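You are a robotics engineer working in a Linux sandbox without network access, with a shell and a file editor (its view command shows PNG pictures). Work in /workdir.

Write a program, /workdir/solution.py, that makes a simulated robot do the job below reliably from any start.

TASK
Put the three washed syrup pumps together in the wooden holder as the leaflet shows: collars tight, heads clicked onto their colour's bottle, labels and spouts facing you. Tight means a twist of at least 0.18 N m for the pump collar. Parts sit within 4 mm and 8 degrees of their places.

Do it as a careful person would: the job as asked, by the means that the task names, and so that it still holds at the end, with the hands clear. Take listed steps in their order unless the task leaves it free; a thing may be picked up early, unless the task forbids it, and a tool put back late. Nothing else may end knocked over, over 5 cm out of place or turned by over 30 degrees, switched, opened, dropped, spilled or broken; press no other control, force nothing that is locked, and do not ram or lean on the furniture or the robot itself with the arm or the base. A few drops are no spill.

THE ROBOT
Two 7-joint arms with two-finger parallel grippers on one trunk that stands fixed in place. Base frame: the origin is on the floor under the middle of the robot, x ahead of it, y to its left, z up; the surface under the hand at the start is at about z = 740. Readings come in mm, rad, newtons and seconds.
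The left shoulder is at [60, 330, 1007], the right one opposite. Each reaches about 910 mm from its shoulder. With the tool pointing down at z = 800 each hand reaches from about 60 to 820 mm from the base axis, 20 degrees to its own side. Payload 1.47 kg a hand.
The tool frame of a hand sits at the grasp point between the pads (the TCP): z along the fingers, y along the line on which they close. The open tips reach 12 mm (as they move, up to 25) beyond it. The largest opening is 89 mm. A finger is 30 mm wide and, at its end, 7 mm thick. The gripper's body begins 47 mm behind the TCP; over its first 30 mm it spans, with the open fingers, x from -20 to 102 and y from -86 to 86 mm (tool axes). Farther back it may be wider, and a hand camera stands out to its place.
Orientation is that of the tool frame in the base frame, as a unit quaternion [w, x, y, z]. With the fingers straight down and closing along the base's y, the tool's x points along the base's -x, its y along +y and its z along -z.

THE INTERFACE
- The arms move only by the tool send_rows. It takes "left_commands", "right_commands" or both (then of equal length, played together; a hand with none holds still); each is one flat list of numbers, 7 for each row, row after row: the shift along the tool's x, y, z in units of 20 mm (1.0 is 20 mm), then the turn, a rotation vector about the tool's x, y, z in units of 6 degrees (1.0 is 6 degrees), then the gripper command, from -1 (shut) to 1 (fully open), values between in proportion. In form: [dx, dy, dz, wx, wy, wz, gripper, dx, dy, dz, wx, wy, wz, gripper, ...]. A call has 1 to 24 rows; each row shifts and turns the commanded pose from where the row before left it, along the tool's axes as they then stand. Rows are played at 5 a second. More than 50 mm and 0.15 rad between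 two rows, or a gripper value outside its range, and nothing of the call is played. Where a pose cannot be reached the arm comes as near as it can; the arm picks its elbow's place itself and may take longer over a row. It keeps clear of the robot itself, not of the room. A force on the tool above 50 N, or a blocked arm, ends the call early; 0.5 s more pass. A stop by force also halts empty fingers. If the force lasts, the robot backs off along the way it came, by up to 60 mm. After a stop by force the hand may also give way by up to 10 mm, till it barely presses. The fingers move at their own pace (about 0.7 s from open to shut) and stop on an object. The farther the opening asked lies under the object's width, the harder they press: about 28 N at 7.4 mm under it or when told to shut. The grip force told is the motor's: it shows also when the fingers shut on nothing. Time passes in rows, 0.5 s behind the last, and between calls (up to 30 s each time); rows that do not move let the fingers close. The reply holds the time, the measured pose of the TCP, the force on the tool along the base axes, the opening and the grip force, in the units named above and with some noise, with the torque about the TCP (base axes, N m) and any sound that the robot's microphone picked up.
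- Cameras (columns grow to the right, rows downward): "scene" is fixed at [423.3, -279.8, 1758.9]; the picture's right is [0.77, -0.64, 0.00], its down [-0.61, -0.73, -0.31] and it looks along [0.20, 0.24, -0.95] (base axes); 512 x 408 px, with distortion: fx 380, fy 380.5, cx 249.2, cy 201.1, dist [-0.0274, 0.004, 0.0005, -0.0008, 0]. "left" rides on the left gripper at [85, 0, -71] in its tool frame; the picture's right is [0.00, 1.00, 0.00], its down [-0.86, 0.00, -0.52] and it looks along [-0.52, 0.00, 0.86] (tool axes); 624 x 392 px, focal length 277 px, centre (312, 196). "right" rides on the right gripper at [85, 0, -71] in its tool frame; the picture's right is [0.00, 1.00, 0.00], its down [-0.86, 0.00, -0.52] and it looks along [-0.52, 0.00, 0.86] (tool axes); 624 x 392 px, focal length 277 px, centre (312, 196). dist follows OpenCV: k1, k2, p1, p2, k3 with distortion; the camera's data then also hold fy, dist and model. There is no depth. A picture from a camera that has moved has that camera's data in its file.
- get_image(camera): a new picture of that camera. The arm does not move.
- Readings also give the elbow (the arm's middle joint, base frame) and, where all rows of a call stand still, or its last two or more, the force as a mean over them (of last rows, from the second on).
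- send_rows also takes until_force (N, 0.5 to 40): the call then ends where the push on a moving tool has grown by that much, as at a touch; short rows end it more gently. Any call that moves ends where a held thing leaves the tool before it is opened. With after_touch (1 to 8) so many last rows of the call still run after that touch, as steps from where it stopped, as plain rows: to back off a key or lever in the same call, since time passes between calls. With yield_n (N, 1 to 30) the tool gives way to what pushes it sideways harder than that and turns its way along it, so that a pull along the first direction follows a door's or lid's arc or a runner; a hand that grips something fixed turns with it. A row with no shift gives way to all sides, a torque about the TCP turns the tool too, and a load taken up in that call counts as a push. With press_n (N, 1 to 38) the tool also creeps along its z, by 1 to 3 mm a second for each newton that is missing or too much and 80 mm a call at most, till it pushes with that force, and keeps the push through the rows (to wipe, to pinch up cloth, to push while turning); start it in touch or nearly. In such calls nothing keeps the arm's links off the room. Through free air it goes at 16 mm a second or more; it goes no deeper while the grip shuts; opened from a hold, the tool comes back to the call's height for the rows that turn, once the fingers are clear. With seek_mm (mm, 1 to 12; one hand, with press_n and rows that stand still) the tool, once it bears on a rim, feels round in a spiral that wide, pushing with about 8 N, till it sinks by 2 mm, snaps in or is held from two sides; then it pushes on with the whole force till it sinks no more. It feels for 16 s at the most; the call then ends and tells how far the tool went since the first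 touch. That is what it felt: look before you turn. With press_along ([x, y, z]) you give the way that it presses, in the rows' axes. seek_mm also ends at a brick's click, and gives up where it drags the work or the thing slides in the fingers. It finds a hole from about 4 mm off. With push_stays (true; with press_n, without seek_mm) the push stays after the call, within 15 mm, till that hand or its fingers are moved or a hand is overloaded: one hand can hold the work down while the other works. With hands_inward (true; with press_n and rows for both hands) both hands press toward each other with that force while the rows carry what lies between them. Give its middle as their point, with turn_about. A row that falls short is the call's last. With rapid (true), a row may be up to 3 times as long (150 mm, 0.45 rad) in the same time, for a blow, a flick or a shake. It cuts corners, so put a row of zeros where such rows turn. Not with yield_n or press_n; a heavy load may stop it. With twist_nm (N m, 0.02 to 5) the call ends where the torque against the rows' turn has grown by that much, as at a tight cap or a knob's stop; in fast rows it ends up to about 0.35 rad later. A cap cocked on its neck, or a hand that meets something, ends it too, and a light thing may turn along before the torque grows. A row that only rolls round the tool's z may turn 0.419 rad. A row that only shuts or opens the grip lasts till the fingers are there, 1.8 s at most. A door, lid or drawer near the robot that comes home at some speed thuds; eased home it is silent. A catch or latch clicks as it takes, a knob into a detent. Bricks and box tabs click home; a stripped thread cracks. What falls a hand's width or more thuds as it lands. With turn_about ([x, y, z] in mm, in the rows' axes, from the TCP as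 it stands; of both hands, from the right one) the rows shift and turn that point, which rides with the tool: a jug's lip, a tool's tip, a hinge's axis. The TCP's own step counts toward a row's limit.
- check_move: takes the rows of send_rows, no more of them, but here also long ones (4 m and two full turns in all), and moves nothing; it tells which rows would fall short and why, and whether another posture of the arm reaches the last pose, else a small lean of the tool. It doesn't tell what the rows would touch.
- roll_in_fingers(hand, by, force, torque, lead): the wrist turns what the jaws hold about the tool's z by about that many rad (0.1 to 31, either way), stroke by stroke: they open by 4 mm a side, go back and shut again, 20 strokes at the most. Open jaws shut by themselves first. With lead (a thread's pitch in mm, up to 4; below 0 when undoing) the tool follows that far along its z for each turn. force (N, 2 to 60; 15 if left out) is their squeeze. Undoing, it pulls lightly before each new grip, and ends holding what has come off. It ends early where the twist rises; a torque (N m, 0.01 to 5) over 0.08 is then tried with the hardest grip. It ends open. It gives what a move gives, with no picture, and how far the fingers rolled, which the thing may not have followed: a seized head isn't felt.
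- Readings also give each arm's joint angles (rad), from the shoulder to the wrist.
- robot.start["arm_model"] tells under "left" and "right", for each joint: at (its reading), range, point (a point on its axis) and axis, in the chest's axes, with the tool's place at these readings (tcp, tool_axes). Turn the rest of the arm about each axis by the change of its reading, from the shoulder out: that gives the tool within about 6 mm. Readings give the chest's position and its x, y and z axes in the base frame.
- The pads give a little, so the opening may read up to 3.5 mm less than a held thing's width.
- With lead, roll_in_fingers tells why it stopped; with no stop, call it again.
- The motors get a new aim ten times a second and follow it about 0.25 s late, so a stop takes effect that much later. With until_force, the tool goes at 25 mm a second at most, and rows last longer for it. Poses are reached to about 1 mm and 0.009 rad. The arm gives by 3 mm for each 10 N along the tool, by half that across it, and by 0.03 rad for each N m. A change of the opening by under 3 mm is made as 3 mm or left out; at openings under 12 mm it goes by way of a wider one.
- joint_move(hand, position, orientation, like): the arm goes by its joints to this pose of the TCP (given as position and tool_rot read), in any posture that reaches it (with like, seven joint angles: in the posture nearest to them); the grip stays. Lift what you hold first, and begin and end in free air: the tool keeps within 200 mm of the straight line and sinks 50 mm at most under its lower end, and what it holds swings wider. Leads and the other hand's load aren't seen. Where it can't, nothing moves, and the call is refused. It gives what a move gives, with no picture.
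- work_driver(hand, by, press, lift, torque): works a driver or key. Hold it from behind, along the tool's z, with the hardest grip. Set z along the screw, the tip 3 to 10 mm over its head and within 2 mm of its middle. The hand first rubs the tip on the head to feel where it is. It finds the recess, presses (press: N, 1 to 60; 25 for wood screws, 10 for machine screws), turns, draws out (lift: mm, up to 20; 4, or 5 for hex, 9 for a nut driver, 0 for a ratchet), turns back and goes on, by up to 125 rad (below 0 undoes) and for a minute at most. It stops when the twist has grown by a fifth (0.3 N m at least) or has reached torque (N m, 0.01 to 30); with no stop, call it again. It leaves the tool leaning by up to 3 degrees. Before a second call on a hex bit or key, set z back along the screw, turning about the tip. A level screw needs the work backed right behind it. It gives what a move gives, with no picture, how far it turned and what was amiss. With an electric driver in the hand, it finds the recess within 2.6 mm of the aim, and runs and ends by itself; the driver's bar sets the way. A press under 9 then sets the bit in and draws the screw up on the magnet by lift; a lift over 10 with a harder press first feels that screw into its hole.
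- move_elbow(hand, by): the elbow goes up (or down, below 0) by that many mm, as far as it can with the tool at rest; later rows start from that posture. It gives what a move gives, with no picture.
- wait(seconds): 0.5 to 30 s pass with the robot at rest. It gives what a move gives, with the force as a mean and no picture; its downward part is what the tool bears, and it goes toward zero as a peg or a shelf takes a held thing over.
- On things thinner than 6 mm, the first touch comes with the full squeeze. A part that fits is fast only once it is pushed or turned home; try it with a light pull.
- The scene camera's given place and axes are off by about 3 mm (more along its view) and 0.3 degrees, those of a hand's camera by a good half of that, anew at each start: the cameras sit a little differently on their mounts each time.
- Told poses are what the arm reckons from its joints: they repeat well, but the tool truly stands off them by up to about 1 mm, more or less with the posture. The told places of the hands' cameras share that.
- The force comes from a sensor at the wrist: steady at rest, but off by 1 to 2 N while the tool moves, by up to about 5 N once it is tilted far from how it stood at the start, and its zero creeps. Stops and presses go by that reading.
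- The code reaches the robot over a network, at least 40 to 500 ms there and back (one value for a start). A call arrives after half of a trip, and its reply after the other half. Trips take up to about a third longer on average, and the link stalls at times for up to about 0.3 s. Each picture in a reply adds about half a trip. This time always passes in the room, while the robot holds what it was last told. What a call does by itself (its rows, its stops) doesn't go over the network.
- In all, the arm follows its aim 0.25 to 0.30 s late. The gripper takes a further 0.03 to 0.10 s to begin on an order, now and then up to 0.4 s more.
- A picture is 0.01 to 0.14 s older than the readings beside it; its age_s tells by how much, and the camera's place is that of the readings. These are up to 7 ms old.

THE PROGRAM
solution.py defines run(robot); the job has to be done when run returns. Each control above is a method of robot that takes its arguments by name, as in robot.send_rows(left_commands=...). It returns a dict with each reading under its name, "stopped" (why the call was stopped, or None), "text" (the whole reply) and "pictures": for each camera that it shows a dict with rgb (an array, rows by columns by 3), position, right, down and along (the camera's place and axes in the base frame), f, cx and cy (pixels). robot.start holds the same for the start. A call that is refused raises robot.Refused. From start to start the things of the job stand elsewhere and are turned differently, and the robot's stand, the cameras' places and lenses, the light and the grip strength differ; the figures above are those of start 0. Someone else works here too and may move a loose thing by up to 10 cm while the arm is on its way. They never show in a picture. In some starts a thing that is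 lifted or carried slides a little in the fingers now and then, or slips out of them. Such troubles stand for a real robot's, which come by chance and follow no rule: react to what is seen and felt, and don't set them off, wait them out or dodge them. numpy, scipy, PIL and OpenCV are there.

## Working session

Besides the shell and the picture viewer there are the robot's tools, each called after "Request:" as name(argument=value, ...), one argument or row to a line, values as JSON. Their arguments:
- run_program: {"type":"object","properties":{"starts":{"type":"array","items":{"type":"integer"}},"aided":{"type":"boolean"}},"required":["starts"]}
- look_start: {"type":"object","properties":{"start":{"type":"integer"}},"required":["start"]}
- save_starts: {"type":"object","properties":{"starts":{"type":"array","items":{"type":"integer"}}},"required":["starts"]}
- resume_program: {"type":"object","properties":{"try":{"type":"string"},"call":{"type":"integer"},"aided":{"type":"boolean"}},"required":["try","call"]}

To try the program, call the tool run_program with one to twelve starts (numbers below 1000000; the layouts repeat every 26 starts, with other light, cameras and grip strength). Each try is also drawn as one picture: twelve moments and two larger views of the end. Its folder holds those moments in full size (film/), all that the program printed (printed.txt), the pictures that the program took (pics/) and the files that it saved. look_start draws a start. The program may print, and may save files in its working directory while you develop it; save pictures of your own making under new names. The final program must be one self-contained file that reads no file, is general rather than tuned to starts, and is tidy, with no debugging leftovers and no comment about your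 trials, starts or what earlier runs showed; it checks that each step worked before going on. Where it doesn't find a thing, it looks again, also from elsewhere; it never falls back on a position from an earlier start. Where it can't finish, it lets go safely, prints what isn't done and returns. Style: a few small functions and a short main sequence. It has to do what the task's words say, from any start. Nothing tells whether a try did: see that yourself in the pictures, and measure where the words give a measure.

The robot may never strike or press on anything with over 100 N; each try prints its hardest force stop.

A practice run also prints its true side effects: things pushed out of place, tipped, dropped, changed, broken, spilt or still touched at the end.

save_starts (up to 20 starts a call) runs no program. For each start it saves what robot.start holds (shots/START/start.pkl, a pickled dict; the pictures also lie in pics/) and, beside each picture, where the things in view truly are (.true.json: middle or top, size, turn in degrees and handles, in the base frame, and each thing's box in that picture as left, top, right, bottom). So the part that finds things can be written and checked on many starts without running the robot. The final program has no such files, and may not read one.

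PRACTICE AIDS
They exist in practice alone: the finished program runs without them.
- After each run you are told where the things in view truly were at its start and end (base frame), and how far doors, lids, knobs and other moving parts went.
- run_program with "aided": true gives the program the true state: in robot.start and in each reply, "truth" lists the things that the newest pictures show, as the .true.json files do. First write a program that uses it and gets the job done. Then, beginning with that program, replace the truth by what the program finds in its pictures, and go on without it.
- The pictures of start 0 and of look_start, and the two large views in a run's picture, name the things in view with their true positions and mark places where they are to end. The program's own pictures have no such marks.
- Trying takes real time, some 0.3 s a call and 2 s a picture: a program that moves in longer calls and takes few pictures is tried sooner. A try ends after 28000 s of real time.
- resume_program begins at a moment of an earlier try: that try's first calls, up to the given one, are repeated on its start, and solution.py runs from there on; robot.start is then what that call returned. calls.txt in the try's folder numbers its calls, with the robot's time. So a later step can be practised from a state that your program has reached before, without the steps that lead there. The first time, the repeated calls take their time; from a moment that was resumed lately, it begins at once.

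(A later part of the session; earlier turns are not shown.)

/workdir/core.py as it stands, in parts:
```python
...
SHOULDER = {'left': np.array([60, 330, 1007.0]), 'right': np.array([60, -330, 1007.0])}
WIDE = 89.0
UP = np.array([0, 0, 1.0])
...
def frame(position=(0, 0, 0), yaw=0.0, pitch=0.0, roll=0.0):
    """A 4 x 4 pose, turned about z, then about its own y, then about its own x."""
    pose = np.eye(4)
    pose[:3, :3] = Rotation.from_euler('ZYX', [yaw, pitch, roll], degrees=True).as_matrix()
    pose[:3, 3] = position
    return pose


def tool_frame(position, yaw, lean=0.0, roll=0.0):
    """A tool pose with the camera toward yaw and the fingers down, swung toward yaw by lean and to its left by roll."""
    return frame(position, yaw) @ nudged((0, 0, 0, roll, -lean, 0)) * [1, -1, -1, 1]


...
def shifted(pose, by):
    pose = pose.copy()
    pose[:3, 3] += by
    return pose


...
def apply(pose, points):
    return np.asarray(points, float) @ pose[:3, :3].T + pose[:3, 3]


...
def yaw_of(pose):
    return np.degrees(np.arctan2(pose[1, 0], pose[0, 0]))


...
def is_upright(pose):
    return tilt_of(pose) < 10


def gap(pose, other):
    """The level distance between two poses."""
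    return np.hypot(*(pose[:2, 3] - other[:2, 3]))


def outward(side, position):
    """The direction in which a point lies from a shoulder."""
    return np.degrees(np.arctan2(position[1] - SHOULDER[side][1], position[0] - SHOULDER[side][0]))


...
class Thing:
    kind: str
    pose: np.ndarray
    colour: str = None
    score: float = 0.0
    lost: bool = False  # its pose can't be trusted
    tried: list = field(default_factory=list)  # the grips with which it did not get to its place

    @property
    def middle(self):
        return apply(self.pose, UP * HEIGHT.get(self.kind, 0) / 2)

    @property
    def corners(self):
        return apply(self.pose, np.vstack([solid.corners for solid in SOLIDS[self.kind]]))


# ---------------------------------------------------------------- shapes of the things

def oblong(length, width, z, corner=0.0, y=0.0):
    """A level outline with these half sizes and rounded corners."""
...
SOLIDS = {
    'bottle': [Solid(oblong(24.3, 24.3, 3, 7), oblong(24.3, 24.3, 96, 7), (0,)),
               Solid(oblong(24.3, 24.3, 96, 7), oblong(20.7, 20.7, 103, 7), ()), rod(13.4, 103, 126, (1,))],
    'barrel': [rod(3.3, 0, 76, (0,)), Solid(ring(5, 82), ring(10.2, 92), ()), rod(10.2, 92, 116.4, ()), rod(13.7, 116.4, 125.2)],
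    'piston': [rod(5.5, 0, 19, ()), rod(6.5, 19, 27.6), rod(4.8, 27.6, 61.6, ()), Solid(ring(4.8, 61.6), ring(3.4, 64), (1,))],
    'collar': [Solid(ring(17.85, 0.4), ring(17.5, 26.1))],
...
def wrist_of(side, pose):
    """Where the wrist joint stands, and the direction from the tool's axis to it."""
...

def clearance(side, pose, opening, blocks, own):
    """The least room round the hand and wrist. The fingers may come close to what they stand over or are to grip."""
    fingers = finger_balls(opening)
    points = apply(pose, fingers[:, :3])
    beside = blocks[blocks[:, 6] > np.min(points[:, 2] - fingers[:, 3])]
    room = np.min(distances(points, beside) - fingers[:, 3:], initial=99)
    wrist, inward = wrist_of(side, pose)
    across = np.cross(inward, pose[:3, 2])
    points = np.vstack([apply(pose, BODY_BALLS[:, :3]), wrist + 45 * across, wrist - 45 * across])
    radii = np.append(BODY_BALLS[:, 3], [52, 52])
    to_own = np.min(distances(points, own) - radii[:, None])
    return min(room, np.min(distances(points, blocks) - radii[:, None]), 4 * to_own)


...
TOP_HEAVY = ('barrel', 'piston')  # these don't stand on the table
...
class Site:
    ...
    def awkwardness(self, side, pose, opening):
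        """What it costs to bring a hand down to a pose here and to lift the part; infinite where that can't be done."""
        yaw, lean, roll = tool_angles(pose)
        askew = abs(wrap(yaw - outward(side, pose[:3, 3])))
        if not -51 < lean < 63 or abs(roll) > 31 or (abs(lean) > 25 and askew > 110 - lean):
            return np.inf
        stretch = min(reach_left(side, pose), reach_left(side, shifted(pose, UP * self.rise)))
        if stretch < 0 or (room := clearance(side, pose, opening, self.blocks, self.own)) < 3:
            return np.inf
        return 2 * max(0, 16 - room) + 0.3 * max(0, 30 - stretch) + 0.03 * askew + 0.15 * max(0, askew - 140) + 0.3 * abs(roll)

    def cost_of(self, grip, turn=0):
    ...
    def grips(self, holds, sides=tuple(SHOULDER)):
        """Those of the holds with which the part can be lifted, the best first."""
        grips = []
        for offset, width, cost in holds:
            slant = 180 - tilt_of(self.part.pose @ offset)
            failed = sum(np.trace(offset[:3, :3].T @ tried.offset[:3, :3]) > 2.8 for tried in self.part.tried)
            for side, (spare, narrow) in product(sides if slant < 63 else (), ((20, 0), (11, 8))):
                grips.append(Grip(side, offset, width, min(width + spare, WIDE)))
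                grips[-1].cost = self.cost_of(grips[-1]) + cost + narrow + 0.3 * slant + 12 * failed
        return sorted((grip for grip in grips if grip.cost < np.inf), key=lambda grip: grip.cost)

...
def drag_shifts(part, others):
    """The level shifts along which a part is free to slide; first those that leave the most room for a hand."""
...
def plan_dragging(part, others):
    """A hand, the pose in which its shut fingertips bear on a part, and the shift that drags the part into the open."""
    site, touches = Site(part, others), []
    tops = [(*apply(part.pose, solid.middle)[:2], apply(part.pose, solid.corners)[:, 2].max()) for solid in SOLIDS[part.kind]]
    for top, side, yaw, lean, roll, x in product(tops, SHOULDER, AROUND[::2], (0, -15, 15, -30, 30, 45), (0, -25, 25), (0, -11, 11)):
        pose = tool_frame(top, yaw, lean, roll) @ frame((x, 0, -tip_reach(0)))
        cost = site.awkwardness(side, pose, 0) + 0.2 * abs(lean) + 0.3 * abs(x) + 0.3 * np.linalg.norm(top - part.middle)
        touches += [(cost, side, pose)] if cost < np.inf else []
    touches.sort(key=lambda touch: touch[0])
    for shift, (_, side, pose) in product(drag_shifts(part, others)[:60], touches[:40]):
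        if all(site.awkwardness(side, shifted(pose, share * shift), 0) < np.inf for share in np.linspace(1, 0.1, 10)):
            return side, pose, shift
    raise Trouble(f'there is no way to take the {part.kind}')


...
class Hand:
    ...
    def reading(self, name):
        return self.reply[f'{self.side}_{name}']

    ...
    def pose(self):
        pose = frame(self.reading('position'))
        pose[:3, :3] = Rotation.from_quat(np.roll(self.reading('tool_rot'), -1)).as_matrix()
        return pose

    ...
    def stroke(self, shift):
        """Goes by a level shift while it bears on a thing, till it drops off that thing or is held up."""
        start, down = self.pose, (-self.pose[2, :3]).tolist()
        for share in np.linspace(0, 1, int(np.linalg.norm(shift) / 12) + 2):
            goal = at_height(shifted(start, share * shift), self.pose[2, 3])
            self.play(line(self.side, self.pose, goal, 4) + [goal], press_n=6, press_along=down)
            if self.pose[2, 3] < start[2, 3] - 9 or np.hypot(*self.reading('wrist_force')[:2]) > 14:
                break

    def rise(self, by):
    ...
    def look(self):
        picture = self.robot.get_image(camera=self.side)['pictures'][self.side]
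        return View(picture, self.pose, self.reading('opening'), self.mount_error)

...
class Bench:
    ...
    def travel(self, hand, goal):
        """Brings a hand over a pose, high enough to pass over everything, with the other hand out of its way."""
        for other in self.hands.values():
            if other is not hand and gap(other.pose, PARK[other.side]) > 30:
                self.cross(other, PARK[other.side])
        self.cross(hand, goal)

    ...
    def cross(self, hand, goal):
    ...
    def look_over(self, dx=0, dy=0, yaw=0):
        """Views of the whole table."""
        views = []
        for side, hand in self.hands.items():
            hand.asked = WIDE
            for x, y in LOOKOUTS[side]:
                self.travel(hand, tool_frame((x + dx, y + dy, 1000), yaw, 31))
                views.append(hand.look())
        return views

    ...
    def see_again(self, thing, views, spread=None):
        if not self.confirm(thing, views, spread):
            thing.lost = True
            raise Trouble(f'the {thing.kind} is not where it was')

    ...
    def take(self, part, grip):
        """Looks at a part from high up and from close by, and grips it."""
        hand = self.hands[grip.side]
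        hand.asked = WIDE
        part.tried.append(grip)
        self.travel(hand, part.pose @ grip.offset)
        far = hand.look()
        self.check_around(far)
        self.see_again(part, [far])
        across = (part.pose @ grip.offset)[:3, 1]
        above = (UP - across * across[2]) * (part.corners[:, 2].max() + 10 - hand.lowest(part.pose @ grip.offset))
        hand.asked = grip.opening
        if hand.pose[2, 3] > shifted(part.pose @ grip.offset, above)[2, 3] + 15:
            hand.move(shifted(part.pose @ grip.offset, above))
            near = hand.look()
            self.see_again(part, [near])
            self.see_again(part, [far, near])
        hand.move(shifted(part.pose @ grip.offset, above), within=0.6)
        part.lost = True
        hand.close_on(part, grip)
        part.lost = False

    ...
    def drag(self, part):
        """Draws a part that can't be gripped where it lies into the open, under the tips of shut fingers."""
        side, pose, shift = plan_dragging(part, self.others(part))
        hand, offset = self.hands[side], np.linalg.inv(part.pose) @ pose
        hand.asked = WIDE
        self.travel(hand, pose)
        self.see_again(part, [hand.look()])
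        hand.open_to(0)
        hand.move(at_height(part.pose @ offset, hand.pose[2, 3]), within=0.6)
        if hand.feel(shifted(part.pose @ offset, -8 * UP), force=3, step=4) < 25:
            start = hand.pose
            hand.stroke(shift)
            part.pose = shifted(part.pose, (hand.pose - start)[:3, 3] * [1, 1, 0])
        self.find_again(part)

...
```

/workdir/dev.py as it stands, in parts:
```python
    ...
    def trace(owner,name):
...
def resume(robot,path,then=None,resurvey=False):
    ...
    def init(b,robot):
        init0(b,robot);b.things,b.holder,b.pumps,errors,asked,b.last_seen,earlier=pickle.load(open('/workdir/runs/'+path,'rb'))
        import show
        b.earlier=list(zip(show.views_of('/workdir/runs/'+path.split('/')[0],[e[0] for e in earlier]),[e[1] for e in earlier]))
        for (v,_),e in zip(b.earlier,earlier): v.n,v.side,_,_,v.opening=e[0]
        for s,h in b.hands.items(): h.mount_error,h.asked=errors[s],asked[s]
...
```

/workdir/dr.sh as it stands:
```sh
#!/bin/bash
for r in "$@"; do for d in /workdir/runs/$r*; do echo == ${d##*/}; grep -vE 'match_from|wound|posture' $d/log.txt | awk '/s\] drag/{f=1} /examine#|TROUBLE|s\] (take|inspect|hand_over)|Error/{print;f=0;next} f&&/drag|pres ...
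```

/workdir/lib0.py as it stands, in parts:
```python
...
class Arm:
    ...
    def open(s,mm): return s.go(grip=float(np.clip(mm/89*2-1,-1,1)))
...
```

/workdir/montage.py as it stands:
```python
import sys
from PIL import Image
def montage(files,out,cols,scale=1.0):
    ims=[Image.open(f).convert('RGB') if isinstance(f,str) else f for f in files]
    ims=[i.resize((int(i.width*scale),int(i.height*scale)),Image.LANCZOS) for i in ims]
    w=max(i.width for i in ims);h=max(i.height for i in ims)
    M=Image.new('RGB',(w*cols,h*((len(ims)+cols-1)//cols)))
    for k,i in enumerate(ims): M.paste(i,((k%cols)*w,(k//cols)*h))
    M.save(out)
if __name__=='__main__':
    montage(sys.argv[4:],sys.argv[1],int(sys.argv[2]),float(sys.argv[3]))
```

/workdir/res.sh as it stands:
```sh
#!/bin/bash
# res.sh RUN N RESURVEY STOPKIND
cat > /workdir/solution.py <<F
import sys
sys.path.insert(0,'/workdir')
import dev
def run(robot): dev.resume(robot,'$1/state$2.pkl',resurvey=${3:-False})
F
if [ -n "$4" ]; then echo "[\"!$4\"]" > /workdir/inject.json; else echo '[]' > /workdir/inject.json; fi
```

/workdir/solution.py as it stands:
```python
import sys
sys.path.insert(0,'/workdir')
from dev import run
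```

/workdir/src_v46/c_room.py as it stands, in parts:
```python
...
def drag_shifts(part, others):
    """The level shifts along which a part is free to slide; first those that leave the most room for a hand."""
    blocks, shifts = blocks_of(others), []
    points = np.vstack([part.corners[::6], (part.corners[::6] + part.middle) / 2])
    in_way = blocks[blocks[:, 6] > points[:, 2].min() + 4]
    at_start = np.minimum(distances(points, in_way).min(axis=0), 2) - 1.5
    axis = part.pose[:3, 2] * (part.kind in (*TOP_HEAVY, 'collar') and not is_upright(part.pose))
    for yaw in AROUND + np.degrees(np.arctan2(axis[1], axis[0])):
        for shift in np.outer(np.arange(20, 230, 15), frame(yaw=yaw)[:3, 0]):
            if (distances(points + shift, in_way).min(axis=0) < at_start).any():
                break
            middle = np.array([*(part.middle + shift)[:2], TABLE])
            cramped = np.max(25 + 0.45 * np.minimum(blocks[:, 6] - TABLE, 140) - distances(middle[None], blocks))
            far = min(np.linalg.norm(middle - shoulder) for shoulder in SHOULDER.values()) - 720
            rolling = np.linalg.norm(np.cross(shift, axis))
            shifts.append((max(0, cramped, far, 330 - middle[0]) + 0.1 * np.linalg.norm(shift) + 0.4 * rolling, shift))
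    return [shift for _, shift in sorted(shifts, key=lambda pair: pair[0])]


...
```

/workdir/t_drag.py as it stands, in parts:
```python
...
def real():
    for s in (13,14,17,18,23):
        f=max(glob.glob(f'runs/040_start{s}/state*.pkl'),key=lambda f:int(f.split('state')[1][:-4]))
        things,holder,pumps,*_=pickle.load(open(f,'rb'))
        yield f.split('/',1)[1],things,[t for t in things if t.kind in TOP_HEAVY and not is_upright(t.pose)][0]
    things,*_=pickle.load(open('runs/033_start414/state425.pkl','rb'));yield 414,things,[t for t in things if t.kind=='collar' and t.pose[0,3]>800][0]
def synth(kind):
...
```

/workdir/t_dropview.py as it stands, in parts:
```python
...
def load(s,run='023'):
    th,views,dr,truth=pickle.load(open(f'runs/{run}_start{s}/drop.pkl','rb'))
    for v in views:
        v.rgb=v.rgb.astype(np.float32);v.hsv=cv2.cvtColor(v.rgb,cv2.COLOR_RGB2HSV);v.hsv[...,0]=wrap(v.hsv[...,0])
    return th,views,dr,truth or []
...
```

```bash
cd /workdir && python - <<'E'
import re
def sub(f,a,b):
    s=open(f).read();assert s.count(a)==1,(f,a,s.count(a));open(f,'w').write(s.replace(a,b))
sub('src/d_hand.py','''        """Goes by a level shift while it bears on a thing, till it drops off that thing or is held up."""
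        start, down = self.pose, (-self.pose[2, :3]).tolist()
''','''        """Goes by a level shift while it bears on a thing, and tells how far it got before it dropped off or was held up."""
        start, down, gone = self.pose, (-self.pose[2, :3]).tolist(), 0 * shift
''')
sub('src/d_hand.py','''            if self.pose[2, 3] < start[2, 3] - 9 or np.hypot(*self.reading('wrist_force')[:2]) > 14:
                break
''','''            if self.pose[2, 3] < start[2, 3] - 3 or np.hypot(*self.reading('wrist_force')[:2]) > 14:
                break
            gone = share * shift
        return gone
''')
sub('src/g_bench.py','''        hand.asked = WIDE
        self.travel(hand, pose)
        self.see_again(part, [hand.look()])
''','''        hand.asked = WIDE
        part.tried.append(offset)
        self.travel(hand, pose)
        self.see_again(part, [hand.look()])
''')
sub('src/g_bench.py','''            start = hand.pose
            hand.stroke(shift)
            part.pose = shifted(part.pose, (hand.pose - start)[:3, 3] * [1, 1, 0])
''','''            part.pose = shifted(part.pose, hand.stroke(shift))
''')
sub('src/g_bench.py','part.tried.append(grip)','part.tried.append(grip.offset)')
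sub('src/a_head.py','# the grips with which it did not get to its place','# the tool poses, in its frame, from which it did not get to its place')
sub('src/a_head.py','''        return apply(self.pose, np.vstack([solid.corners for solid in SOLIDS[self.kind]]))
''','''        return apply(self.pose, np.vstack([solid.corners for solid in SOLIDS[self.kind]]))

    def failures(self, offset):
        """How often the part has been tried with the tool turned about as in this pose."""
        return sum(np.trace(offset[:3, :3].T @ tried[:3, :3]) > 2.8 for tried in self.tried)
''')
sub('src/c_room.py','''            failed = sum(np.trace(offset[:3, :3].T @ tried.offset[:3, :3]) > 2.8 for tried in self.part.tried)
''','')
sub('src/c_room.py','0.3 * slant + 12 * failed','0.3 * slant + 12 * self.part.failures(offset)')
sub('src/c_room.py','''        touches += [(cost, side, pose)] if cost < np.inf else []
''','''        if cost < np.inf:
            touches.append((cost + 12 * part.failures(np.linalg.inv(part.pose) @ pose), side, pose))
''')
sub('src/c_room.py','''def clearance(side''','''def wrist_bend(side, pose):
    """The angle between the forearm and the tool. Where it is small, the arm can't turn the tool freely."""
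    wrist = wrist_of(side, pose)[0]
    span = np.linalg.norm(wrist - SHOULDER[side])
    dip = np.arccos(min(1, (span ** 2 + 351 ** 2 - 298 ** 2) / (702 * span))) - np.arcsin((wrist - SHOULDER[side])[2] / span)
    return np.degrees(np.arccos(frame(yaw=outward(side, wrist), pitch=np.degrees(dip) + 13)[:3, 0] @ pose[:3, 2]))


def clearance(side''')
sub('src/c_room.py','''        return 2 * max(0, 16 - room) + 0.3 * max(0, 30 - stretch) + 0.03 * askew + 0.15 * max(0, askew - 140) + 0.3 * abs(roll)
''','''        bend = min(wrist_bend(side, shifted(pose, UP * self.rise * share)) for share in (0, 0.5, 1)) if lean > 15 else 90
        tightness = 2 * max(0, 16 - room) + 0.3 * max(0, 30 - stretch) + 0.7 * max(0, 20 - bend)
        return tightness + 0.03 * askew + 0.15 * max(0, askew - 140) + 0.3 * abs(roll)
''')
E
./build.sh; export OMP_NUM_THREADS=1 OPENBLAS_NUM_THREADS=1; python - <<'E'
from core import *
print(wrist_bend('right',tool_frame((454.4,-90.1,1040.9),0)),np.degrees(1.304),wrist_bend('left',tool_frame((402,-96,927),-46,40)),wrist_bend('left',tool_frame((402,-96,770),-46,40)))
E
cat t_plan.py | head -40; cat t_plan4.py
```

```text
74.54369666772145 74.71369648505936 5.58352972280453 30.09324325192188
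"""Planner check without the robot: parts are teleported."""
import sys,time,numpy as np,core,truthlay
from core import *
np.set_printoptions(precision=0,suppress=True)
class FakeHand:
    def __init__(s,side): s.side=side;s.part=None
    def rise(s,by): pass
    def let_go(s): s.part=None
class Fake(Bench):
    def __init__(s,T):
        s.things=T;s.holder=[t for t in T if t.kind=='holder'][0];s.pumps={c:[] for c in COLOURS};s.hands={k:FakeHand(k) for k in SHOULDER};s.right=s.hands['right'];s.left=s.hands['left'];s.log=[];s.bare=None
    def take(s,part,grip):
        h=s.hands[grip.side];h.part,h.grip=part,grip;P=part.pose@grip.offset;site=Site(part,s.others(part))
        room=clearance(grip.side,P,grip.opening,site.blocks,site.own);s.last=f'{part.kind[:3]}{(part.colour or " ")[0]}:{grip.side[0]} c{grip.cost:.0f} l{tool_angles(P)[1]:.0f} w{grip.width:.0f} r{room:.0f}'
        if grip.cost>30 or room<7: s.log.append(s.last)
    def set_down(s,hand,pose): hand.part.pose=pose;hand.part=None;s.relays+=1
    def hand_over(s):
        part=s.left.part;s.left.part=None;s.right.part=part;s.right.grip=taking_grip(part.kind,s.left.grip);part.pose=frame(MEETING+150*UP);s.log.append('HO '+s.last)
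        s.right.origin=frame(free_spots(s.others(part),MEETING)[0],-tool_angles(s.right.grip.offset)[0])
    def lift(s,hand): pass
    def examine(s,part): return 2
def insert(b,colour):
    p=b.right.part;seat=b.seat(p.kind,colour);c,t=Site(Thing(p.kind,seat),b.others(p)).best_turn(b.right.grip);assert c<np.inf;p.pose=seat
core.insert=insert
for n in ('click_on','tighten','inspect','find_label','straighten'): setattr(core,n,lambda *a:None)
def shuffle(T,rng):
    for _ in range(300):
        t=rng.choice([t for t in T if t.kind in('bottle','collar','head') and t.pose[2,3]<745]);a=rng.uniform(0,7);P=shifted(t.pose,rng.uniform(30,100)*np.array([np.cos(a),np.sin(a),0]))@frame(yaw=rng.uniform(-30,30))
        pts=apply(P,np.vstack([s.corners for s in SOLIDS[t.kind]]));pts[:,2]=741
        if distances(pts,blocks_of([o for o in T if o is not t])).min()>15 and 320<P[0,3]<850: t.pose=P;return
if __name__=='__main__':
  for s in range(int(sys.argv[1]),int(sys.argv[2]),2):
    T=truthlay.layout(s);rng=np.random.default_rng(s)
    if s>=26:
        for _ in range(2): shuffle(T,rng)
    b=Fake(T);b.relays=0;t0=time.time()
    try: assemble(b);r='ok'
    except Trouble as e: r=f'FAIL {e} '+str([(t.kind,t.pose[:2,3]-b.holder.pose[:2,3],round(yaw_of(t.pose))) for t in b.loose(*KINDS)][-3:])
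    print(s,r,b.relays,f'{time.time()-t0:.0f}s',' | '.join(b.log),flush=True)
"""Random moves by someone else: is there a grip? Draws the failures."""
from t_plan3 import *
def moves(kind,n):
    for s in range(n):
        T=truthlay.layout(s);rng=np.random.default_rng(s*7+len(kind));b=Fake(T);b.relays=0
        for k in KINDS[:KINDS.index(kind)]:
            for t,c in zip(b.loose(k),COLOURS): t.pose=b.seat(k,c);b.pumps[c].append(t)
        t=rng.choice(b.loose(kind));P0=t.pose
        for _ in range(200):
            a=rng.uniform(0,7);t.pose=at_height(shifted(P0,rng.uniform(40,100)*np.array([np.cos(a),np.sin(a),0])),P0[2,3] if P0[2,2]<0 else TABLE)
            pts=t.corners.copy();pts[:,2]=741
            if distances(pts,blocks_of(b.others(t))).min()>4: yield s,b,t;break
if __name__=='__main__':
    ims=[];n=int(sys.argv[2]);t0=time.time()
    for kind in sys.argv[1].split(','):
        k=0
        for s,b,t in moves(kind,n):
            O=b.others(t);site=Site(t,O)
            if not site.carrying_grips() and (is_upright(t.pose) or not site.shifting_grips()): ims.append(draw(t,O,f'#{s}'));k+=1
        print(kind,k,'of',n,'without grip',round(time.time()-t0))
    montage.montage(ims[:20],f'v/{kind}.png',5)
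```

```bash
cd /workdir && export OMP_NUM_THREADS=1 OPENBLAS_NUM_THREADS=1; (timeout 550 python t_plan.py 0 60 > v/p0.txt 2>&1 &) ; timeout 550 python t_plan.py 1 60 > v/p1.txt 2>&1; sleep 15; cat v/p0.txt v/p1.txt | sort -n | cut -c1-150 | awk '{print}' | grep -vE '^[0-9]+ ok [0-9]+ [0-9]+s *$' ; cat v/p0.txt v/p1.txt | wc -l
```

```text
                                ^^^^^^^^^^^^^
                                ^^^^^^^^^^^^^
         ~~~~~~~~^^^
         ~~~~~~~~^^^
    if kind == 'barrel' and not bench.earlier:
    if kind == 'barrel' and not bench.earlier:
    try: assemble(b);r='ok'
    try: assemble(b);r='ok'
  File "/workdir/core.py", line 1705, in assemble
  File "/workdir/core.py", line 1705, in assemble
  File "/workdir/t_plan.py", line 37, in <module>
  File "/workdir/t_plan.py", line 37, in <module>
AttributeError: 'Fake' object has no attribute 'earlier'
AttributeError: 'Fake' object has no attribute 'earlier'
Traceback (most recent call last):
Traceback (most recent call last):
16
```

```bash
cd /workdir && sed -i 's/s.log=\[\];s.bare=None/s.log=[];s.earlier=[1]/; s/    def examine(s,part): return 2/    def examine(s,part): return 2\n    def drag(s,part): side,pose,shift=plan_dragging(part,s.others(part));part.pose=shifted(part.pose,shift);s.log.append("DRAG "+part.kind)/' t_plan.py; export OMP_NUM_THREADS=1 OPENBLAS_NUM_THREADS=1; (timeout 550 python t_plan.py 0 60 > v/p0.txt 2>&1 &) ; timeout 550 python t_plan.py 1 60 > v/p1.txt 2>&1; sleep 15; cat v/p0.txt v/p1.txt | sort -n | cut -c1-150 | grep -vE '^[0-9]+ ok [0-9]+ [0-9]+s *$' ; cat v/p0.txt v/p1.txt | wc -l
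```

```text
2 ok 4 25s heag:l c39 l60 w26 r11
8 ok 9 27s heag:l c62 l-20 w62 r5
22 ok 8 32s HO heay:l c0 l0 w18 r68
23 ok 7 30s heay:r c72 l40 w62 r4 | heag:l c42 l-0 w26 r4
25 ok 2 22s boty:l c33 l60 w27 r22
28 ok 5 25s heag:l c39 l60 w26 r11
45
```

```bash
cd /workdir && python - <<'E'
s=open('dev.py').read()
s=s.replace("        import show\n","        import show\n        for t in b.things: t.tried=[getattr(g,'offset',g) for g in t.tried]\n")
open('dev.py','w').write(s)
E
./res.sh 040_start14 549 False collar; ls runs/040_start14/state*.pkl runs/040_start18/state*.pkl runs/040_start23/state*.pkl | tr '\n' ' '
```

```text
runs/040_start14/state139.pkl runs/040_start14/state150.pkl runs/040_start14/state2.pkl runs/040_start14/state204.pkl runs/040_start14/state216.pkl runs/040_start14/state255.pkl runs/040_start14/state257.pkl runs/040_start14/state269.pkl runs/040_start14/state310.pkl runs/040_start14/state329.pkl runs/040_start14/state347.pkl runs/040_start14/state35.pkl runs/040_start14/state358.pkl runs/040_start14/state402.pkl runs/040_start14/state413.pkl runs/040_start14/state451.pkl runs/040_start14/state462.pkl runs/040_start14/state503.pkl runs/040_start14/state526.pkl runs/040_start14/state549.pkl runs/040_start14/state56.pkl runs/040_start14/state581.pkl runs/040_start14/state607.pkl runs/040_start14/state639.pkl runs/040_start14/state668.pkl runs/040_start14/state700.pkl runs/040_start14/state730.pkl runs/040_start14/state76.pkl runs/040_start18/state117.pkl runs/040_start18/state180.pkl runs/040_start18/state192.pkl runs/040_start18/state2.pkl runs/040_start18/state256.pkl runs/040_start18/state288.pkl runs/040_start18/state317.pkl runs/040_start18/state346.pkl runs/040_start18/state35.pkl runs/040_start18/state375.pkl runs/040_start18/state407.pkl runs/040_start18/state75.pkl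 runs/040_start23/state114.pkl runs/040_start23/state149.pkl runs/040_start23/state2.pkl runs/040_start23/state226.pkl runs/040_start23/state235.pkl runs/040_start23/state267.pkl runs/040_start23/state281.pkl runs/040_start23/state327.pkl runs/040_start23/state339.pkl runs/040_start23/state381.pkl runs/040_start23/state452.pkl runs/040_start23/state469.pkl runs/040_start23/state490.pkl runs/040_start23/state504.pkl runs/040_start23/state580.pkl runs/040_start23/state609.pkl runs/040_start23/state638.pkl runs/040_start23/state667.pkl runs/040_start23/state70.pkl runs/040_start23/state700.pkl runs/040_start23/state729.pkl 
```

Request:
resume_program(
  try="040_start14",
  call=549,
)

```text
start 14: the program ran to its end; ended at 1574 s after 129 calls; force stops 0; side effects: none; picture: runs/049_start14/film.png
truly, at the start (base frame, mm): vanilla pump bottle middle [619.0, -40.0, 803.0], turned -12.0 degrees; pump barrel middle [687.0, -228.0, 816.0], turned -93.0 degrees; pump piston middle [479.0, -306.0, 776.0], turned -119.0 degrees; cherry pump bottle middle [728.0, 320.0, 803.0], turned -136.0 degrees; pump barrel middle [684.0, -278.0, 816.0], turned -93.0 degrees; pump piston middle [455.0, -349.0, 776.0], turned -119.0 degrees; mint pump bottle middle [416.0, -136.0, 803.0], turned 45.0 degrees; pump barrel middle [681.0, -328.0, 816.0], turned -93.0 degrees; pump piston middle [430.0, -393.0, 776.0], turned -119.0 degrees; pump collar middle [709.0, -46.0, 753.0], turned -153.0 degrees; yellow pump head middle [464.0, -52.0, 752.0], turned 104.0 degrees; pump collar middle [545.0, 192.0, 753.0], turned -127.0 degrees; red pump head middle [439.0, 173.0, 764.0], turned 49.0 degrees; pump collar middle [733.0, 18.0, 753.0], turned -19.0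 degrees; green pump head middle [797.0, 214.0, 752.0], turned 165.0 degrees; peg board middle [434.0, 217.0, 756.0], turned -114.0 degrees
truly, at the end (base frame, mm): vanilla pump bottle middle [549.0, -9.0, 807.0], turned -90.0 degrees; pump barrel middle [550.0, -190.0, 816.0], turned -87.0 degrees; pump piston middle [493.0, -108.0, 746.0], turned -168.0 degrees; cherry pump bottle middle [550.0, -100.0, 807.0], turned -90.0 degrees; pump barrel middle [550.0, -101.0, 816.0], turned -129.0 degrees; pump piston middle [549.0, -9.0, 881.0], turned -98.0 degrees; mint pump bottle middle [550.0, -190.0, 807.0], turned -90.0 degrees; pump barrel middle [549.0, -9.0, 816.0], turned -102.0 degrees; pump piston middle [550.0, -100.0, 881.0], turned -78.0 degrees; pump collar middle [709.0, -46.0, 753.0], turned -153.0 degrees; yellow pump head middle [463.0, -51.0, 752.0], turned 106.0 degrees; pump collar middle [545.0, 192.0, 753.0], turned -127.0 degrees; red pump head middle [439.0, 173.0, 764.0], turned 49.0 degrees; pump collar middle [733.0, 18.0, 753.0], turned -19.0 degrees; green pump head middle [797.0, 214.0, 752.0], turned 165.0 degrees; piston holder middle [455.0, -350.0, 752.0], turned -119.0 degrees
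EXC SystemError('drags')
```

```bash
cd /workdir && N=70 ./dr.sh 049 | awk '/press/{c++; if(c%4!=1)next} !/press/{c=0} {print}'; grep -c press runs/049_start14/log.txt
```

```text
== 049_start14
0 drag piston@[ 500.5 -104.8 747.7]
4 fit#1 drag piston 0.72 top [505.3 -38.8 744.8] d [2.8 2. 0. ] r [-0. -0. 1.3] tilt 92.6 yaw 180
10 ! touch 
10 feel [488.1 -79.9 765.9] err [1.6 0. 9.8] F [-0.5 0.1 0.4] op 0.0 [-178. -15. 0.]
11 press [489.6 -80. 775.5] F [-2.3 1.9 7.9]
28 examine#78 piston guess [493. -90.2 746.3] -> [504.6 -92.9 746.2] merit 0.61 edge 0.68 tilt 93 views 4
28 drag piston@[ 506.8 -124.7 748.1]
33 fit#79 drag piston 0.59 top [506.9 -60.2 744.7] d [4.4 0.8 0.1] r [ 0.1 -0. -7.3] tilt 92.9 yaw 160
40 ! touch 
40 feel [489. -77.4 763.9] err [ 0.4 -0.4 9.1] F [-0.2 0.3 0.7] op 0.0 [173. -15. 0.]
41 press [490.1 -77.6 772.9] F [-1.2 1. 5.9]
61 examine#156 piston guess [496. -98.1 746.3] -> [ 496.1 -103.9 746.4] merit 0.64 edge 0.69 tilt 93 views 4
61 drag piston@[ 496.8 -135.9 747.8]
69 fit#157 drag piston 0.60 top [492.5 -71.1 744.6] d [-2.9 0.8 -0. ] r [-0. -0. -0.2] tilt 92.9 yaw 4
75 ! touch 
75 feel [476. -90.4 763.8] err [0.9 0.1 8. ] F [-0.3 0.8 0.6] op 0.0 [180. -15. 0.]
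76 press [478.4 -90.3 771.9] F [-1.1 2.5 6.5]
95 examine#234 piston guess [ 484.6 -108.3 746.3] -> [ 491.5 -108.3 746.2] merit 0.62 edge 0.65 tilt 92 views 4
95 drag piston@[ 493.1 -140.3 747.6]
103 fit#235 drag piston 0.63 top [488.9 -75.9 745. ] d [-1. 0.5 -0. ] r [-0. -0. -2.7] tilt 92.4 yaw -177
110 ! touch 
110 feel [ 473.9 -103. 763.8] err [1.6 0.6 8.9] F [-0.2 0.6 0.6] op 0.0 [-152. -15. 0.]
111 press [ 476.7 -102.5 772.7] F [-1.1 3.4 6.7]
129 examine#312 piston guess [ 489. -107.9 746.3] -> [ 493.4 -109. 746. ] merit 0.64 edge 0.67 tilt 93 views 4
 if state['drags']>4: raise SystemError('drags')
SystemError: drags
12
```

```bash
cd /workdir && grep -E 'press|feel.*op 0' runs/049_start14/log.txt | cut -c1-140; export OMP_NUM_THREADS=1; python show.py 049_start14 1 79 157 235
```

```text
[10 1202s]   feel [488.1 -79.9 765.9] err [1.6 0.  9.8] F [-0.5  0.1  0.4] op 0.0 [-178.  -15.    0.]
[11 1203s]   press [489.6 -80.  775.5] F [-2.3  1.9  7.9]
[12 1205s]   press [483.8 -88.9 774.4] F [-1.   2.2  5.4]
[13 1206s]   press [477.7 -99.6 773.4] F [-0.6  2.4  5.9]
[14 1208s]   press [ 470.4 -109.3  769.3] F [-0.2  0.5  0.3]
[40 1296s]   feel [489.  -77.4 763.9] err [ 0.4 -0.4  9.1] F [-0.2  0.3  0.7] op 0.0 [173. -15.   0.]
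[41 1298s]   press [490.1 -77.6 772.9] F [-1.2  1.   5.9]
[42 1299s]   press [480.3 -82.9 771.6] F [-1.1  2.3  4.5]
[43 1301s]   press [470.2 -90.8 769.5] F [-1.3  2.   4.1]
[75 1407s]   feel [476.  -90.4 763.8] err [0.9 0.1 8. ] F [-0.3  0.8  0.6] op 0.0 [180. -15.   0.]
[76 1408s]   press [478.4 -90.3 771.9] F [-1.1  2.5  6.5]
[77 1409s]   press [466.9 -95.2 770. ] F [-1.4  1.9  4.1]
[78 1411s]   press [ 461.  -100.3  767.9] F [0.5 2.3 5.4]
[110 1517s]   feel [ 473.9 -103.   763.8] err [1.6 0.6 8.9] F [-0.2  0.6  0.6] op 0.0 [-152.  -15.    0.]
[111 1518s]   press [ 476.7 -102.5  772.7] F [-1.1  3.4  6.7]
[112 1519s]   press [ 467.3 -109.5  768.7] F [-0.1  0.9  0.1]
```

View /workdir/v/a.png

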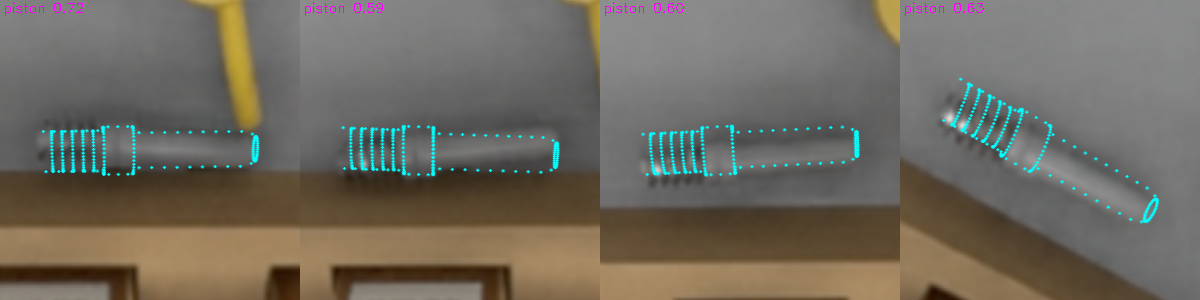

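```bash
cd /workdir && sed -i 's/0.1 \* np.linalg.norm(shift) + 0.4 \* rolling/0.1 * np.linalg.norm(shift) + 1.5 * rolling/' src/c_room.py && ./build.sh && sed -i "s/things,holder,pumps,\*_=pickle.load(open(f,'rb'))/things,holder,pumps,*_=pickle.load(open(f,'rb'));[t.tried.clear() for t in things]/; s/things,\*_=pickle.load(open('runs\/033_start414\/state425.pkl','rb'));/&[t.tried.clear() for t in things];/" t_drag.py && export OMP_NUM_THREADS=1 OPENBLAS_NUM_THREADS=1 && python t_drag.py real
```

```text
040_start13/state892.pkl piston [ 505. -211.  746.] [  1. -10.  -0.] left [ 487. -202.  774.] [-180.  -15.    0.] [-22. 184.   0.] grips then 20 1.5s
040_start14/state730.pkl piston [501. -73. 746.] [ 0. 10. -0.] left [484. -95. 774.] [-180.  -15.    0.] [ 0. 20.  0.] grips then 0 2.2s
040_start17/state859.pkl barrel [ 713. -260.  750.] [ 9. -4.  1.] right [ 690. -251.  778.] [ 0. -0.  0.] [-12.  16.   0.] grips then 2 1.1s
040_start18/state407.pkl barrel [ 581. -263.  750.] NONE 43
040_start23/state729.pkl piston [ 567. -103.  777.] [-1.  5. -9.] left [549. -97. 804.] [-180.  -15.    0.] [-18.   9.   0.] grips then 22 1.5s
414 collar [865. 207. 754.] [ 0.  0. 10.] left [847. 221. 780.] [120. -30. -25.] [-150.   40.    0.] grips then 340 0.2s
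real 6 cases 5 planned 4 then grip
```

Request:
resume_program(
  try="040_start14",
  call=549,
)

```text
start 14: the program ran to its end; ended at 1515 s after 106 calls; force stops 0; side effects: none; picture: runs/050_start14/film.png
truly, at the start (base frame, mm): vanilla pump bottle middle [619.0, -40.0, 803.0], turned -12.0 degrees; pump barrel middle [687.0, -228.0, 816.0], turned -93.0 degrees; pump piston middle [479.0, -306.0, 776.0], turned -119.0 degrees; cherry pump bottle middle [728.0, 320.0, 803.0], turned -136.0 degrees; pump barrel middle [684.0, -278.0, 816.0], turned -93.0 degrees; pump piston middle [455.0, -349.0, 776.0], turned -119.0 degrees; mint pump bottle middle [416.0, -136.0, 803.0], turned 45.0 degrees; pump barrel middle [681.0, -328.0, 816.0], turned -93.0 degrees; pump piston middle [430.0, -393.0, 776.0], turned -119.0 degrees; pump collar middle [709.0, -46.0, 753.0], turned -153.0 degrees; yellow pump head middle [464.0, -52.0, 752.0], turned 104.0 degrees; pump collar middle [545.0, 192.0, 753.0], turned -127.0 degrees; red pump head middle [439.0, 173.0, 764.0], turned 49.0 degrees; pump collar middle [733.0, 18.0, 753.0], turned -19.0 degrees; green pump head middle [797.0, 214.0, 752.0], turned 165.0 degrees; peg board middle [434.0, 217.0, 756.0], turned -114.0 degrees
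truly, at the end (base frame, mm): vanilla pump bottle middle [549.0, -9.0, 807.0], turned -90.0 degrees; pump barrel middle [550.0, -190.0, 816.0], turned -87.0 degrees; pump piston middle [502.0, -50.0, 746.0], turned 170.0 degrees; cherry pump bottle middle [550.0, -100.0, 807.0], turned -90.0 degrees; pump barrel middle [550.0, -101.0, 816.0], turned -129.0 degrees; pump piston middle [549.0, -9.0, 881.0], turned -98.0 degrees; mint pump bottle middle [550.0, -190.0, 807.0], turned -90.0 degrees; pump barrel middle [549.0, -9.0, 816.0], turned -102.0 degrees; pump piston middle [550.0, -100.0, 881.0], turned -78.0 degrees; pump collar middle [709.0, -46.0, 753.0], turned -153.0 degrees; yellow pump head middle [463.0, -51.0, 752.0], turned 106.0 degrees; pump collar middle [545.0, 192.0, 753.0], turned -127.0 degrees; red pump head middle [439.0, 173.0, 764.0], turned 49.0 degrees; pump collar middle [733.0, 18.0, 753.0], turned -19.0 degrees; green pump head middle [797.0, 214.0, 752.0], turned 165.0 degrees; peg board middle [434.0, 217.0, 756.0], turned -114.0 degrees
EXC SystemError('drags')
```

```bash
cd /workdir && export OMP_NUM_THREADS=1 OPENBLAS_NUM_THREADS=1 && cat > t_tmp.py <<'E'
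import pickle,sys
from core import *
np.set_printoptions(precision=2,suppress=True,linewidth=200)
things,holder,*_=pickle.load(open('runs/040_start14/state549.pkl','rb'));[t.tried.clear() for t in things]
t=[t for t in things if t.kind in TOP_HEAVY and not is_upright(t.pose)][0];O=[o for o in things if o is not t]
print(t.middle,t.pose[:3,2],holder.pose[:3,3],yaw_of(holder.pose))
S=drag_shifts(t,O);print(len(S))
best={}
for s in S: a=round(np.degrees(np.arctan2(s[1],s[0])));best[a]=max(best.get(a,0),round(np.linalg.norm(s)))
print(best);print(np.array(S[:12]).round()[:,:2].tolist())
print([(o.kind,o.pose[:2,3].round(),round(yaw_of(o.pose))) for o in O if gap(o.pose,t.pose)<330 and o.pose[0,3]<540])
E
python t_tmp.py
```

```text
[501.45 -72.83 746.27] [ 0.03  1.   -0.04] [ 550.65 -100.71  740.  ] -0.012137432942561765
68
{88: 215, 103: 20, -92: 170, -107: 215, -122: 215, -137: 215}
[[5.0, 155.0], [5.0, 170.0], [6.0, 185.0], [6.0, 200.0], [7.0, 215.0], [4.0, 140.0], [1.0, 20.0], [-5.0, 19.0], [4.0, 125.0], [-2.0, -65.0], [-1.0, -20.0], [-2.0, -80.0]]
[('rack', array([ 455., -350.]), 61), ('board', array([436., 216.]), 66), ('head', array([447., -57.]), 16), ('head', array([426., 184.]), -40)]
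```

```bash
cd /workdir && python - <<'E'
def sub(f,a,b):
    s=open(f).read();assert s.count(a)==1,(f,a,s.count(a));open(f,'w').write(s.replace(a,b))
sub('src/c_room.py','''    """The level shifts along which a part is free to slide; first those that leave the most room for a hand."""
''','''    """The level shifts along which a part is free to slide; first those that leave the most room for a hand.

    A round part soon rolls out from under the fingers, so it goes across its axis only at every other try.
    """
''')
sub('src/c_room.py','''            rolling = np.linalg.norm(np.cross(shift, axis))
            shifts.append((max(0, cramped, far, 330 - middle[0]) + 0.1 * np.linalg.norm(shift) + 1.5 * rolling, shift))
''','''            rolling = np.linalg.norm(np.cross(shift, axis)) * (0.1 if len(part.tried) % 2 else 1)
            shifts.append((max(0, cramped, far, 330 - middle[0]) + 0.03 * np.linalg.norm(shift) + rolling, shift))
''')
E
./build.sh; export OMP_NUM_THREADS=1 OPENBLAS_NUM_THREADS=1 && python t_drag.py real; sed -i "s/state\['drags'\]>4/state['drags']>7/" dev.py
```

```text
040_start13/state892.pkl piston [ 505. -211.  746.] [  1. -10.  -0.] left [ 487. -202.  774.] [-180.  -15.    0.] [-22. 184.   0.] grips then 20 1.7s
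040_start14/state730.pkl piston [501. -73. 746.] [ 0. 10. -0.] left [484. -95. 774.] [-180.  -15.    0.] [-5. 19.  0.] grips then 0 2.5s
040_start17/state859.pkl barrel [ 713. -260.  750.] [ 9. -4.  1.] right [ 694. -245.  778.] [ 60. -15.   0.] [-14.  32.   0.] grips then 12 1.1s
040_start18/state407.pkl barrel [ 581. -263.  750.] NONE 43
040_start23/state729.pkl piston [ 567. -103.  777.] [-1.  5. -9.] left [549. -97. 804.] [-180.  -15.    0.] [-31.  16.   0.] grips then 703 1.9s
414 collar [865. 207. 754.] [ 0.  0. 10.] left [847. 221. 780.] [120. -30. -25.] [-150.   40.    0.] grips then 340 0.3s
real 6 cases 5 planned 4 then grip
```

Request:
resume_program(
  try="040_start14",
  call=549,
)

```text
start 14: the program ran to its end; ended at 1660 s after 165 calls; force stops 0; side effects: none; picture: runs/051_start14/film.png
truly, at the start (base frame, mm): vanilla pump bottle middle [619.0, -40.0, 803.0], turned -12.0 degrees; pump barrel middle [687.0, -228.0, 816.0], turned -93.0 degrees; pump piston middle [479.0, -306.0, 776.0], turned -119.0 degrees; cherry pump bottle middle [728.0, 320.0, 803.0], turned -136.0 degrees; pump barrel middle [684.0, -278.0, 816.0], turned -93.0 degrees; pump piston middle [455.0, -349.0, 776.0], turned -119.0 degrees; mint pump bottle middle [416.0, -136.0, 803.0], turned 45.0 degrees; pump barrel middle [681.0, -328.0, 816.0], turned -93.0 degrees; pump piston middle [430.0, -393.0, 776.0], turned -119.0 degrees; pump collar middle [709.0, -46.0, 753.0], turned -153.0 degrees; yellow pump head middle [464.0, -52.0, 752.0], turned 104.0 degrees; pump collar middle [545.0, 192.0, 753.0], turned -127.0 degrees; red pump head middle [439.0, 173.0, 764.0], turned 49.0 degrees; pump collar middle [733.0, 18.0, 753.0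], turned -19.0 degrees; green pump head middle [797.0, 214.0, 752.0], turned 165.0 degrees; peg board middle [434.0, 217.0, 756.0], turned -114.0 degrees
truly, at the end (base frame, mm): vanilla pump bottle middle [549.0, -9.0, 807.0], turned -90.0 degrees; pump barrel middle [550.0, -190.0, 816.0], turned -87.0 degrees; pump piston middle [551.0, -191.0, 881.0], turned 26.0 degrees; cherry pump bottle middle [550.0, -100.0, 807.0], turned -90.0 degrees; pump barrel middle [550.0, -101.0, 816.0], turned -129.0 degrees; pump piston middle [549.0, -9.0, 881.0], turned -98.0 degrees; mint pump bottle middle [550.0, -190.0, 807.0], turned -90.0 degrees; pump barrel middle [549.0, -9.0, 816.0], turned -102.0 degrees; pump piston middle [550.0, -100.0, 881.0], turned -78.0 degrees; pump collar middle [709.0, -46.0, 753.0], turned -153.0 degrees; yellow pump head middle [463.0, -51.0, 752.0], turned 106.0 degrees; pump collar middle [545.0, 192.0, 753.0], turned -127.0 degrees; red pump head middle [439.0, 173.0, 764.0], turned 49.0 degrees; pump collar middle [733.0, 18.0, 753.0], turned -19.0 degrees; green pump head middle [797.0, 214.0, 752.0], turned 165.0 degrees; drying stand middle [684.0, -278.0, 805.0], turned -93.0 degrees
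EXC SystemError('stop')
```

```bash
cd /workdir && grep -E 's\] (drag|take|hand_over|insert|inspect)|examine#|TROUBLE' runs/051_start14/log.txt | cut -c1-140; ./res.sh 040_start18 192 True piston
```

```text
[0 0s] drag piston:None@[ 500.5 -104.8  747.7]
[25 1246s]   examine#78 piston guess [500.8 -53.5 746.3] -> [504.2 -53.4 745.9] merit 0.45 edge 0.65 tilt 93 views 4
[25 1246s] drag piston:None@[502.7 -85.3 748.5]
[50 1340s]   examine#156 piston guess [487.6 -53.2 746.6] -> [501.9 -51.6 746. ] merit 0.54 edge 0.67 tilt 93 views 4
[50 1340s] drag piston:None@[497.4 -83.3 748.5]
[96 1475s]   examine#234 piston guess [ 478.5 -234.6  746.6] -> [ 476.7 -231.6  746.3] merit 0.57 edge 0.63 tilt 93 views 4
[96 1475s] take piston:None@[ 472.2 -263.2  747.7] grip(right,w13,o33,c24)
[130 1581s]   examine#315 piston guess [355.3  48.6 746.6] -> [356.3  47.8 746.7] merit 0.49 edge 0.53 tilt 93 views 4
[130 1581s] take piston:None@[324.3  47.8 748.4] grip(left,w13,o33,c11)
[140 1615s] hand_over
[153 1643s] insert green
[163 1658s] inspect piston:None@[ 550.5 -192.   851.9] green
```

Request:
resume_program(
  try="040_start18",
  call=192,
)

```text
start 18: the program ran to its end; ended at 1691 s after 523 calls; force stops 0; side effects: none; picture: runs/052_start18/film.png
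truly, at the start (base frame, mm): vanilla pump bottle middle [637.0, 272.0, 803.0], turned 123.0 degrees; pump barrel middle [652.0, -305.0, 816.0], turned -79.0 degrees; pump piston middle [552.0, -459.0, 776.0], turned -107.0 degrees; cherry pump bottle middle [727.0, 17.0, 803.0], turned -104.0 degrees; pump barrel middle [661.0, -354.0, 816.0], turned -79.0 degrees; pump piston middle [538.0, -507.0, 776.0], turned -107.0 degrees; mint pump bottle middle [857.0, 86.0, 803.0], turned -74.0 degrees; pump barrel middle [670.0, -403.0, 816.0], turned -79.0 degrees; pump piston middle [524.0, -555.0, 776.0], turned -107.0 degrees; pump collar middle [686.0, -176.0, 753.0], turned -10.0 degrees; yellow pump head middle [559.0, 207.0, 752.0], turned -1.0 degrees; pump collar middle [652.0, -65.0, 753.0], turned 131.0 degrees; red pump head middle [479.0, 159.0, 752.0], turned -13.0 degrees; pump collar middle [348.0, -135.0, 753.0], turned 151.0 degrees; green pump head middle [475.0, -87.0, 752.0], turned -61.0 degrees; peg board middle [530.0, 80.0, 756.0], turned -90.0 degrees
truly, at the end (base frame, mm): vanilla pump bottle middle [550.0, -111.0, 807.0], turned -90.0 degrees; pump barrel middle [551.0, -200.0, 816.0], turned -56.0 degrees; pump piston middle [552.0, -459.0, 776.0], turned -107.0 degrees; cherry pump bottle middle [550.0, -199.0, 807.0], turned -90.0 degrees; pump barrel middle [550.0, -110.0, 816.0], turned 5.0 degrees; pump piston middle [538.0, -507.0, 776.0], turned -107.0 degrees; mint pump bottle middle [550.0, -290.0, 807.0], turned -90.0 degrees; pump barrel middle [600.0, -259.0, 775.0], turned -110.0 degrees; pump piston middle [524.0, -555.0, 776.0], turned -107.0 degrees; pump collar middle [686.0, -176.0, 753.0], turned -10.0 degrees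; yellow pump head middle [559.0, 207.0, 752.0], turned -1.0 degrees; pump collar middle [652.0, -65.0, 753.0], turned 131.0 degrees; red pump head middle [479.0, 159.0, 752.0], turned -13.0 degrees; pump collar middle [348.0, -135.0, 753.0], turned 151.0 degrees; green pump head middle [475.0, -87.0, 752.0], turned -61.0 degrees; drying stand middle [665.0, -366.0, 805.0], turned -80.0 degrees
Setback: the barrel is not where it was put.
Setback: the barrel is not where it was put.
Setback: the barrel is not where it was put.
Setback: the barrel is not where it was put.
Setback: the barrel is not where it was put.
Setback: the barrel is not where it was put.
Setback: the barrel is not where it was put.
EXC SystemError('drags')
```

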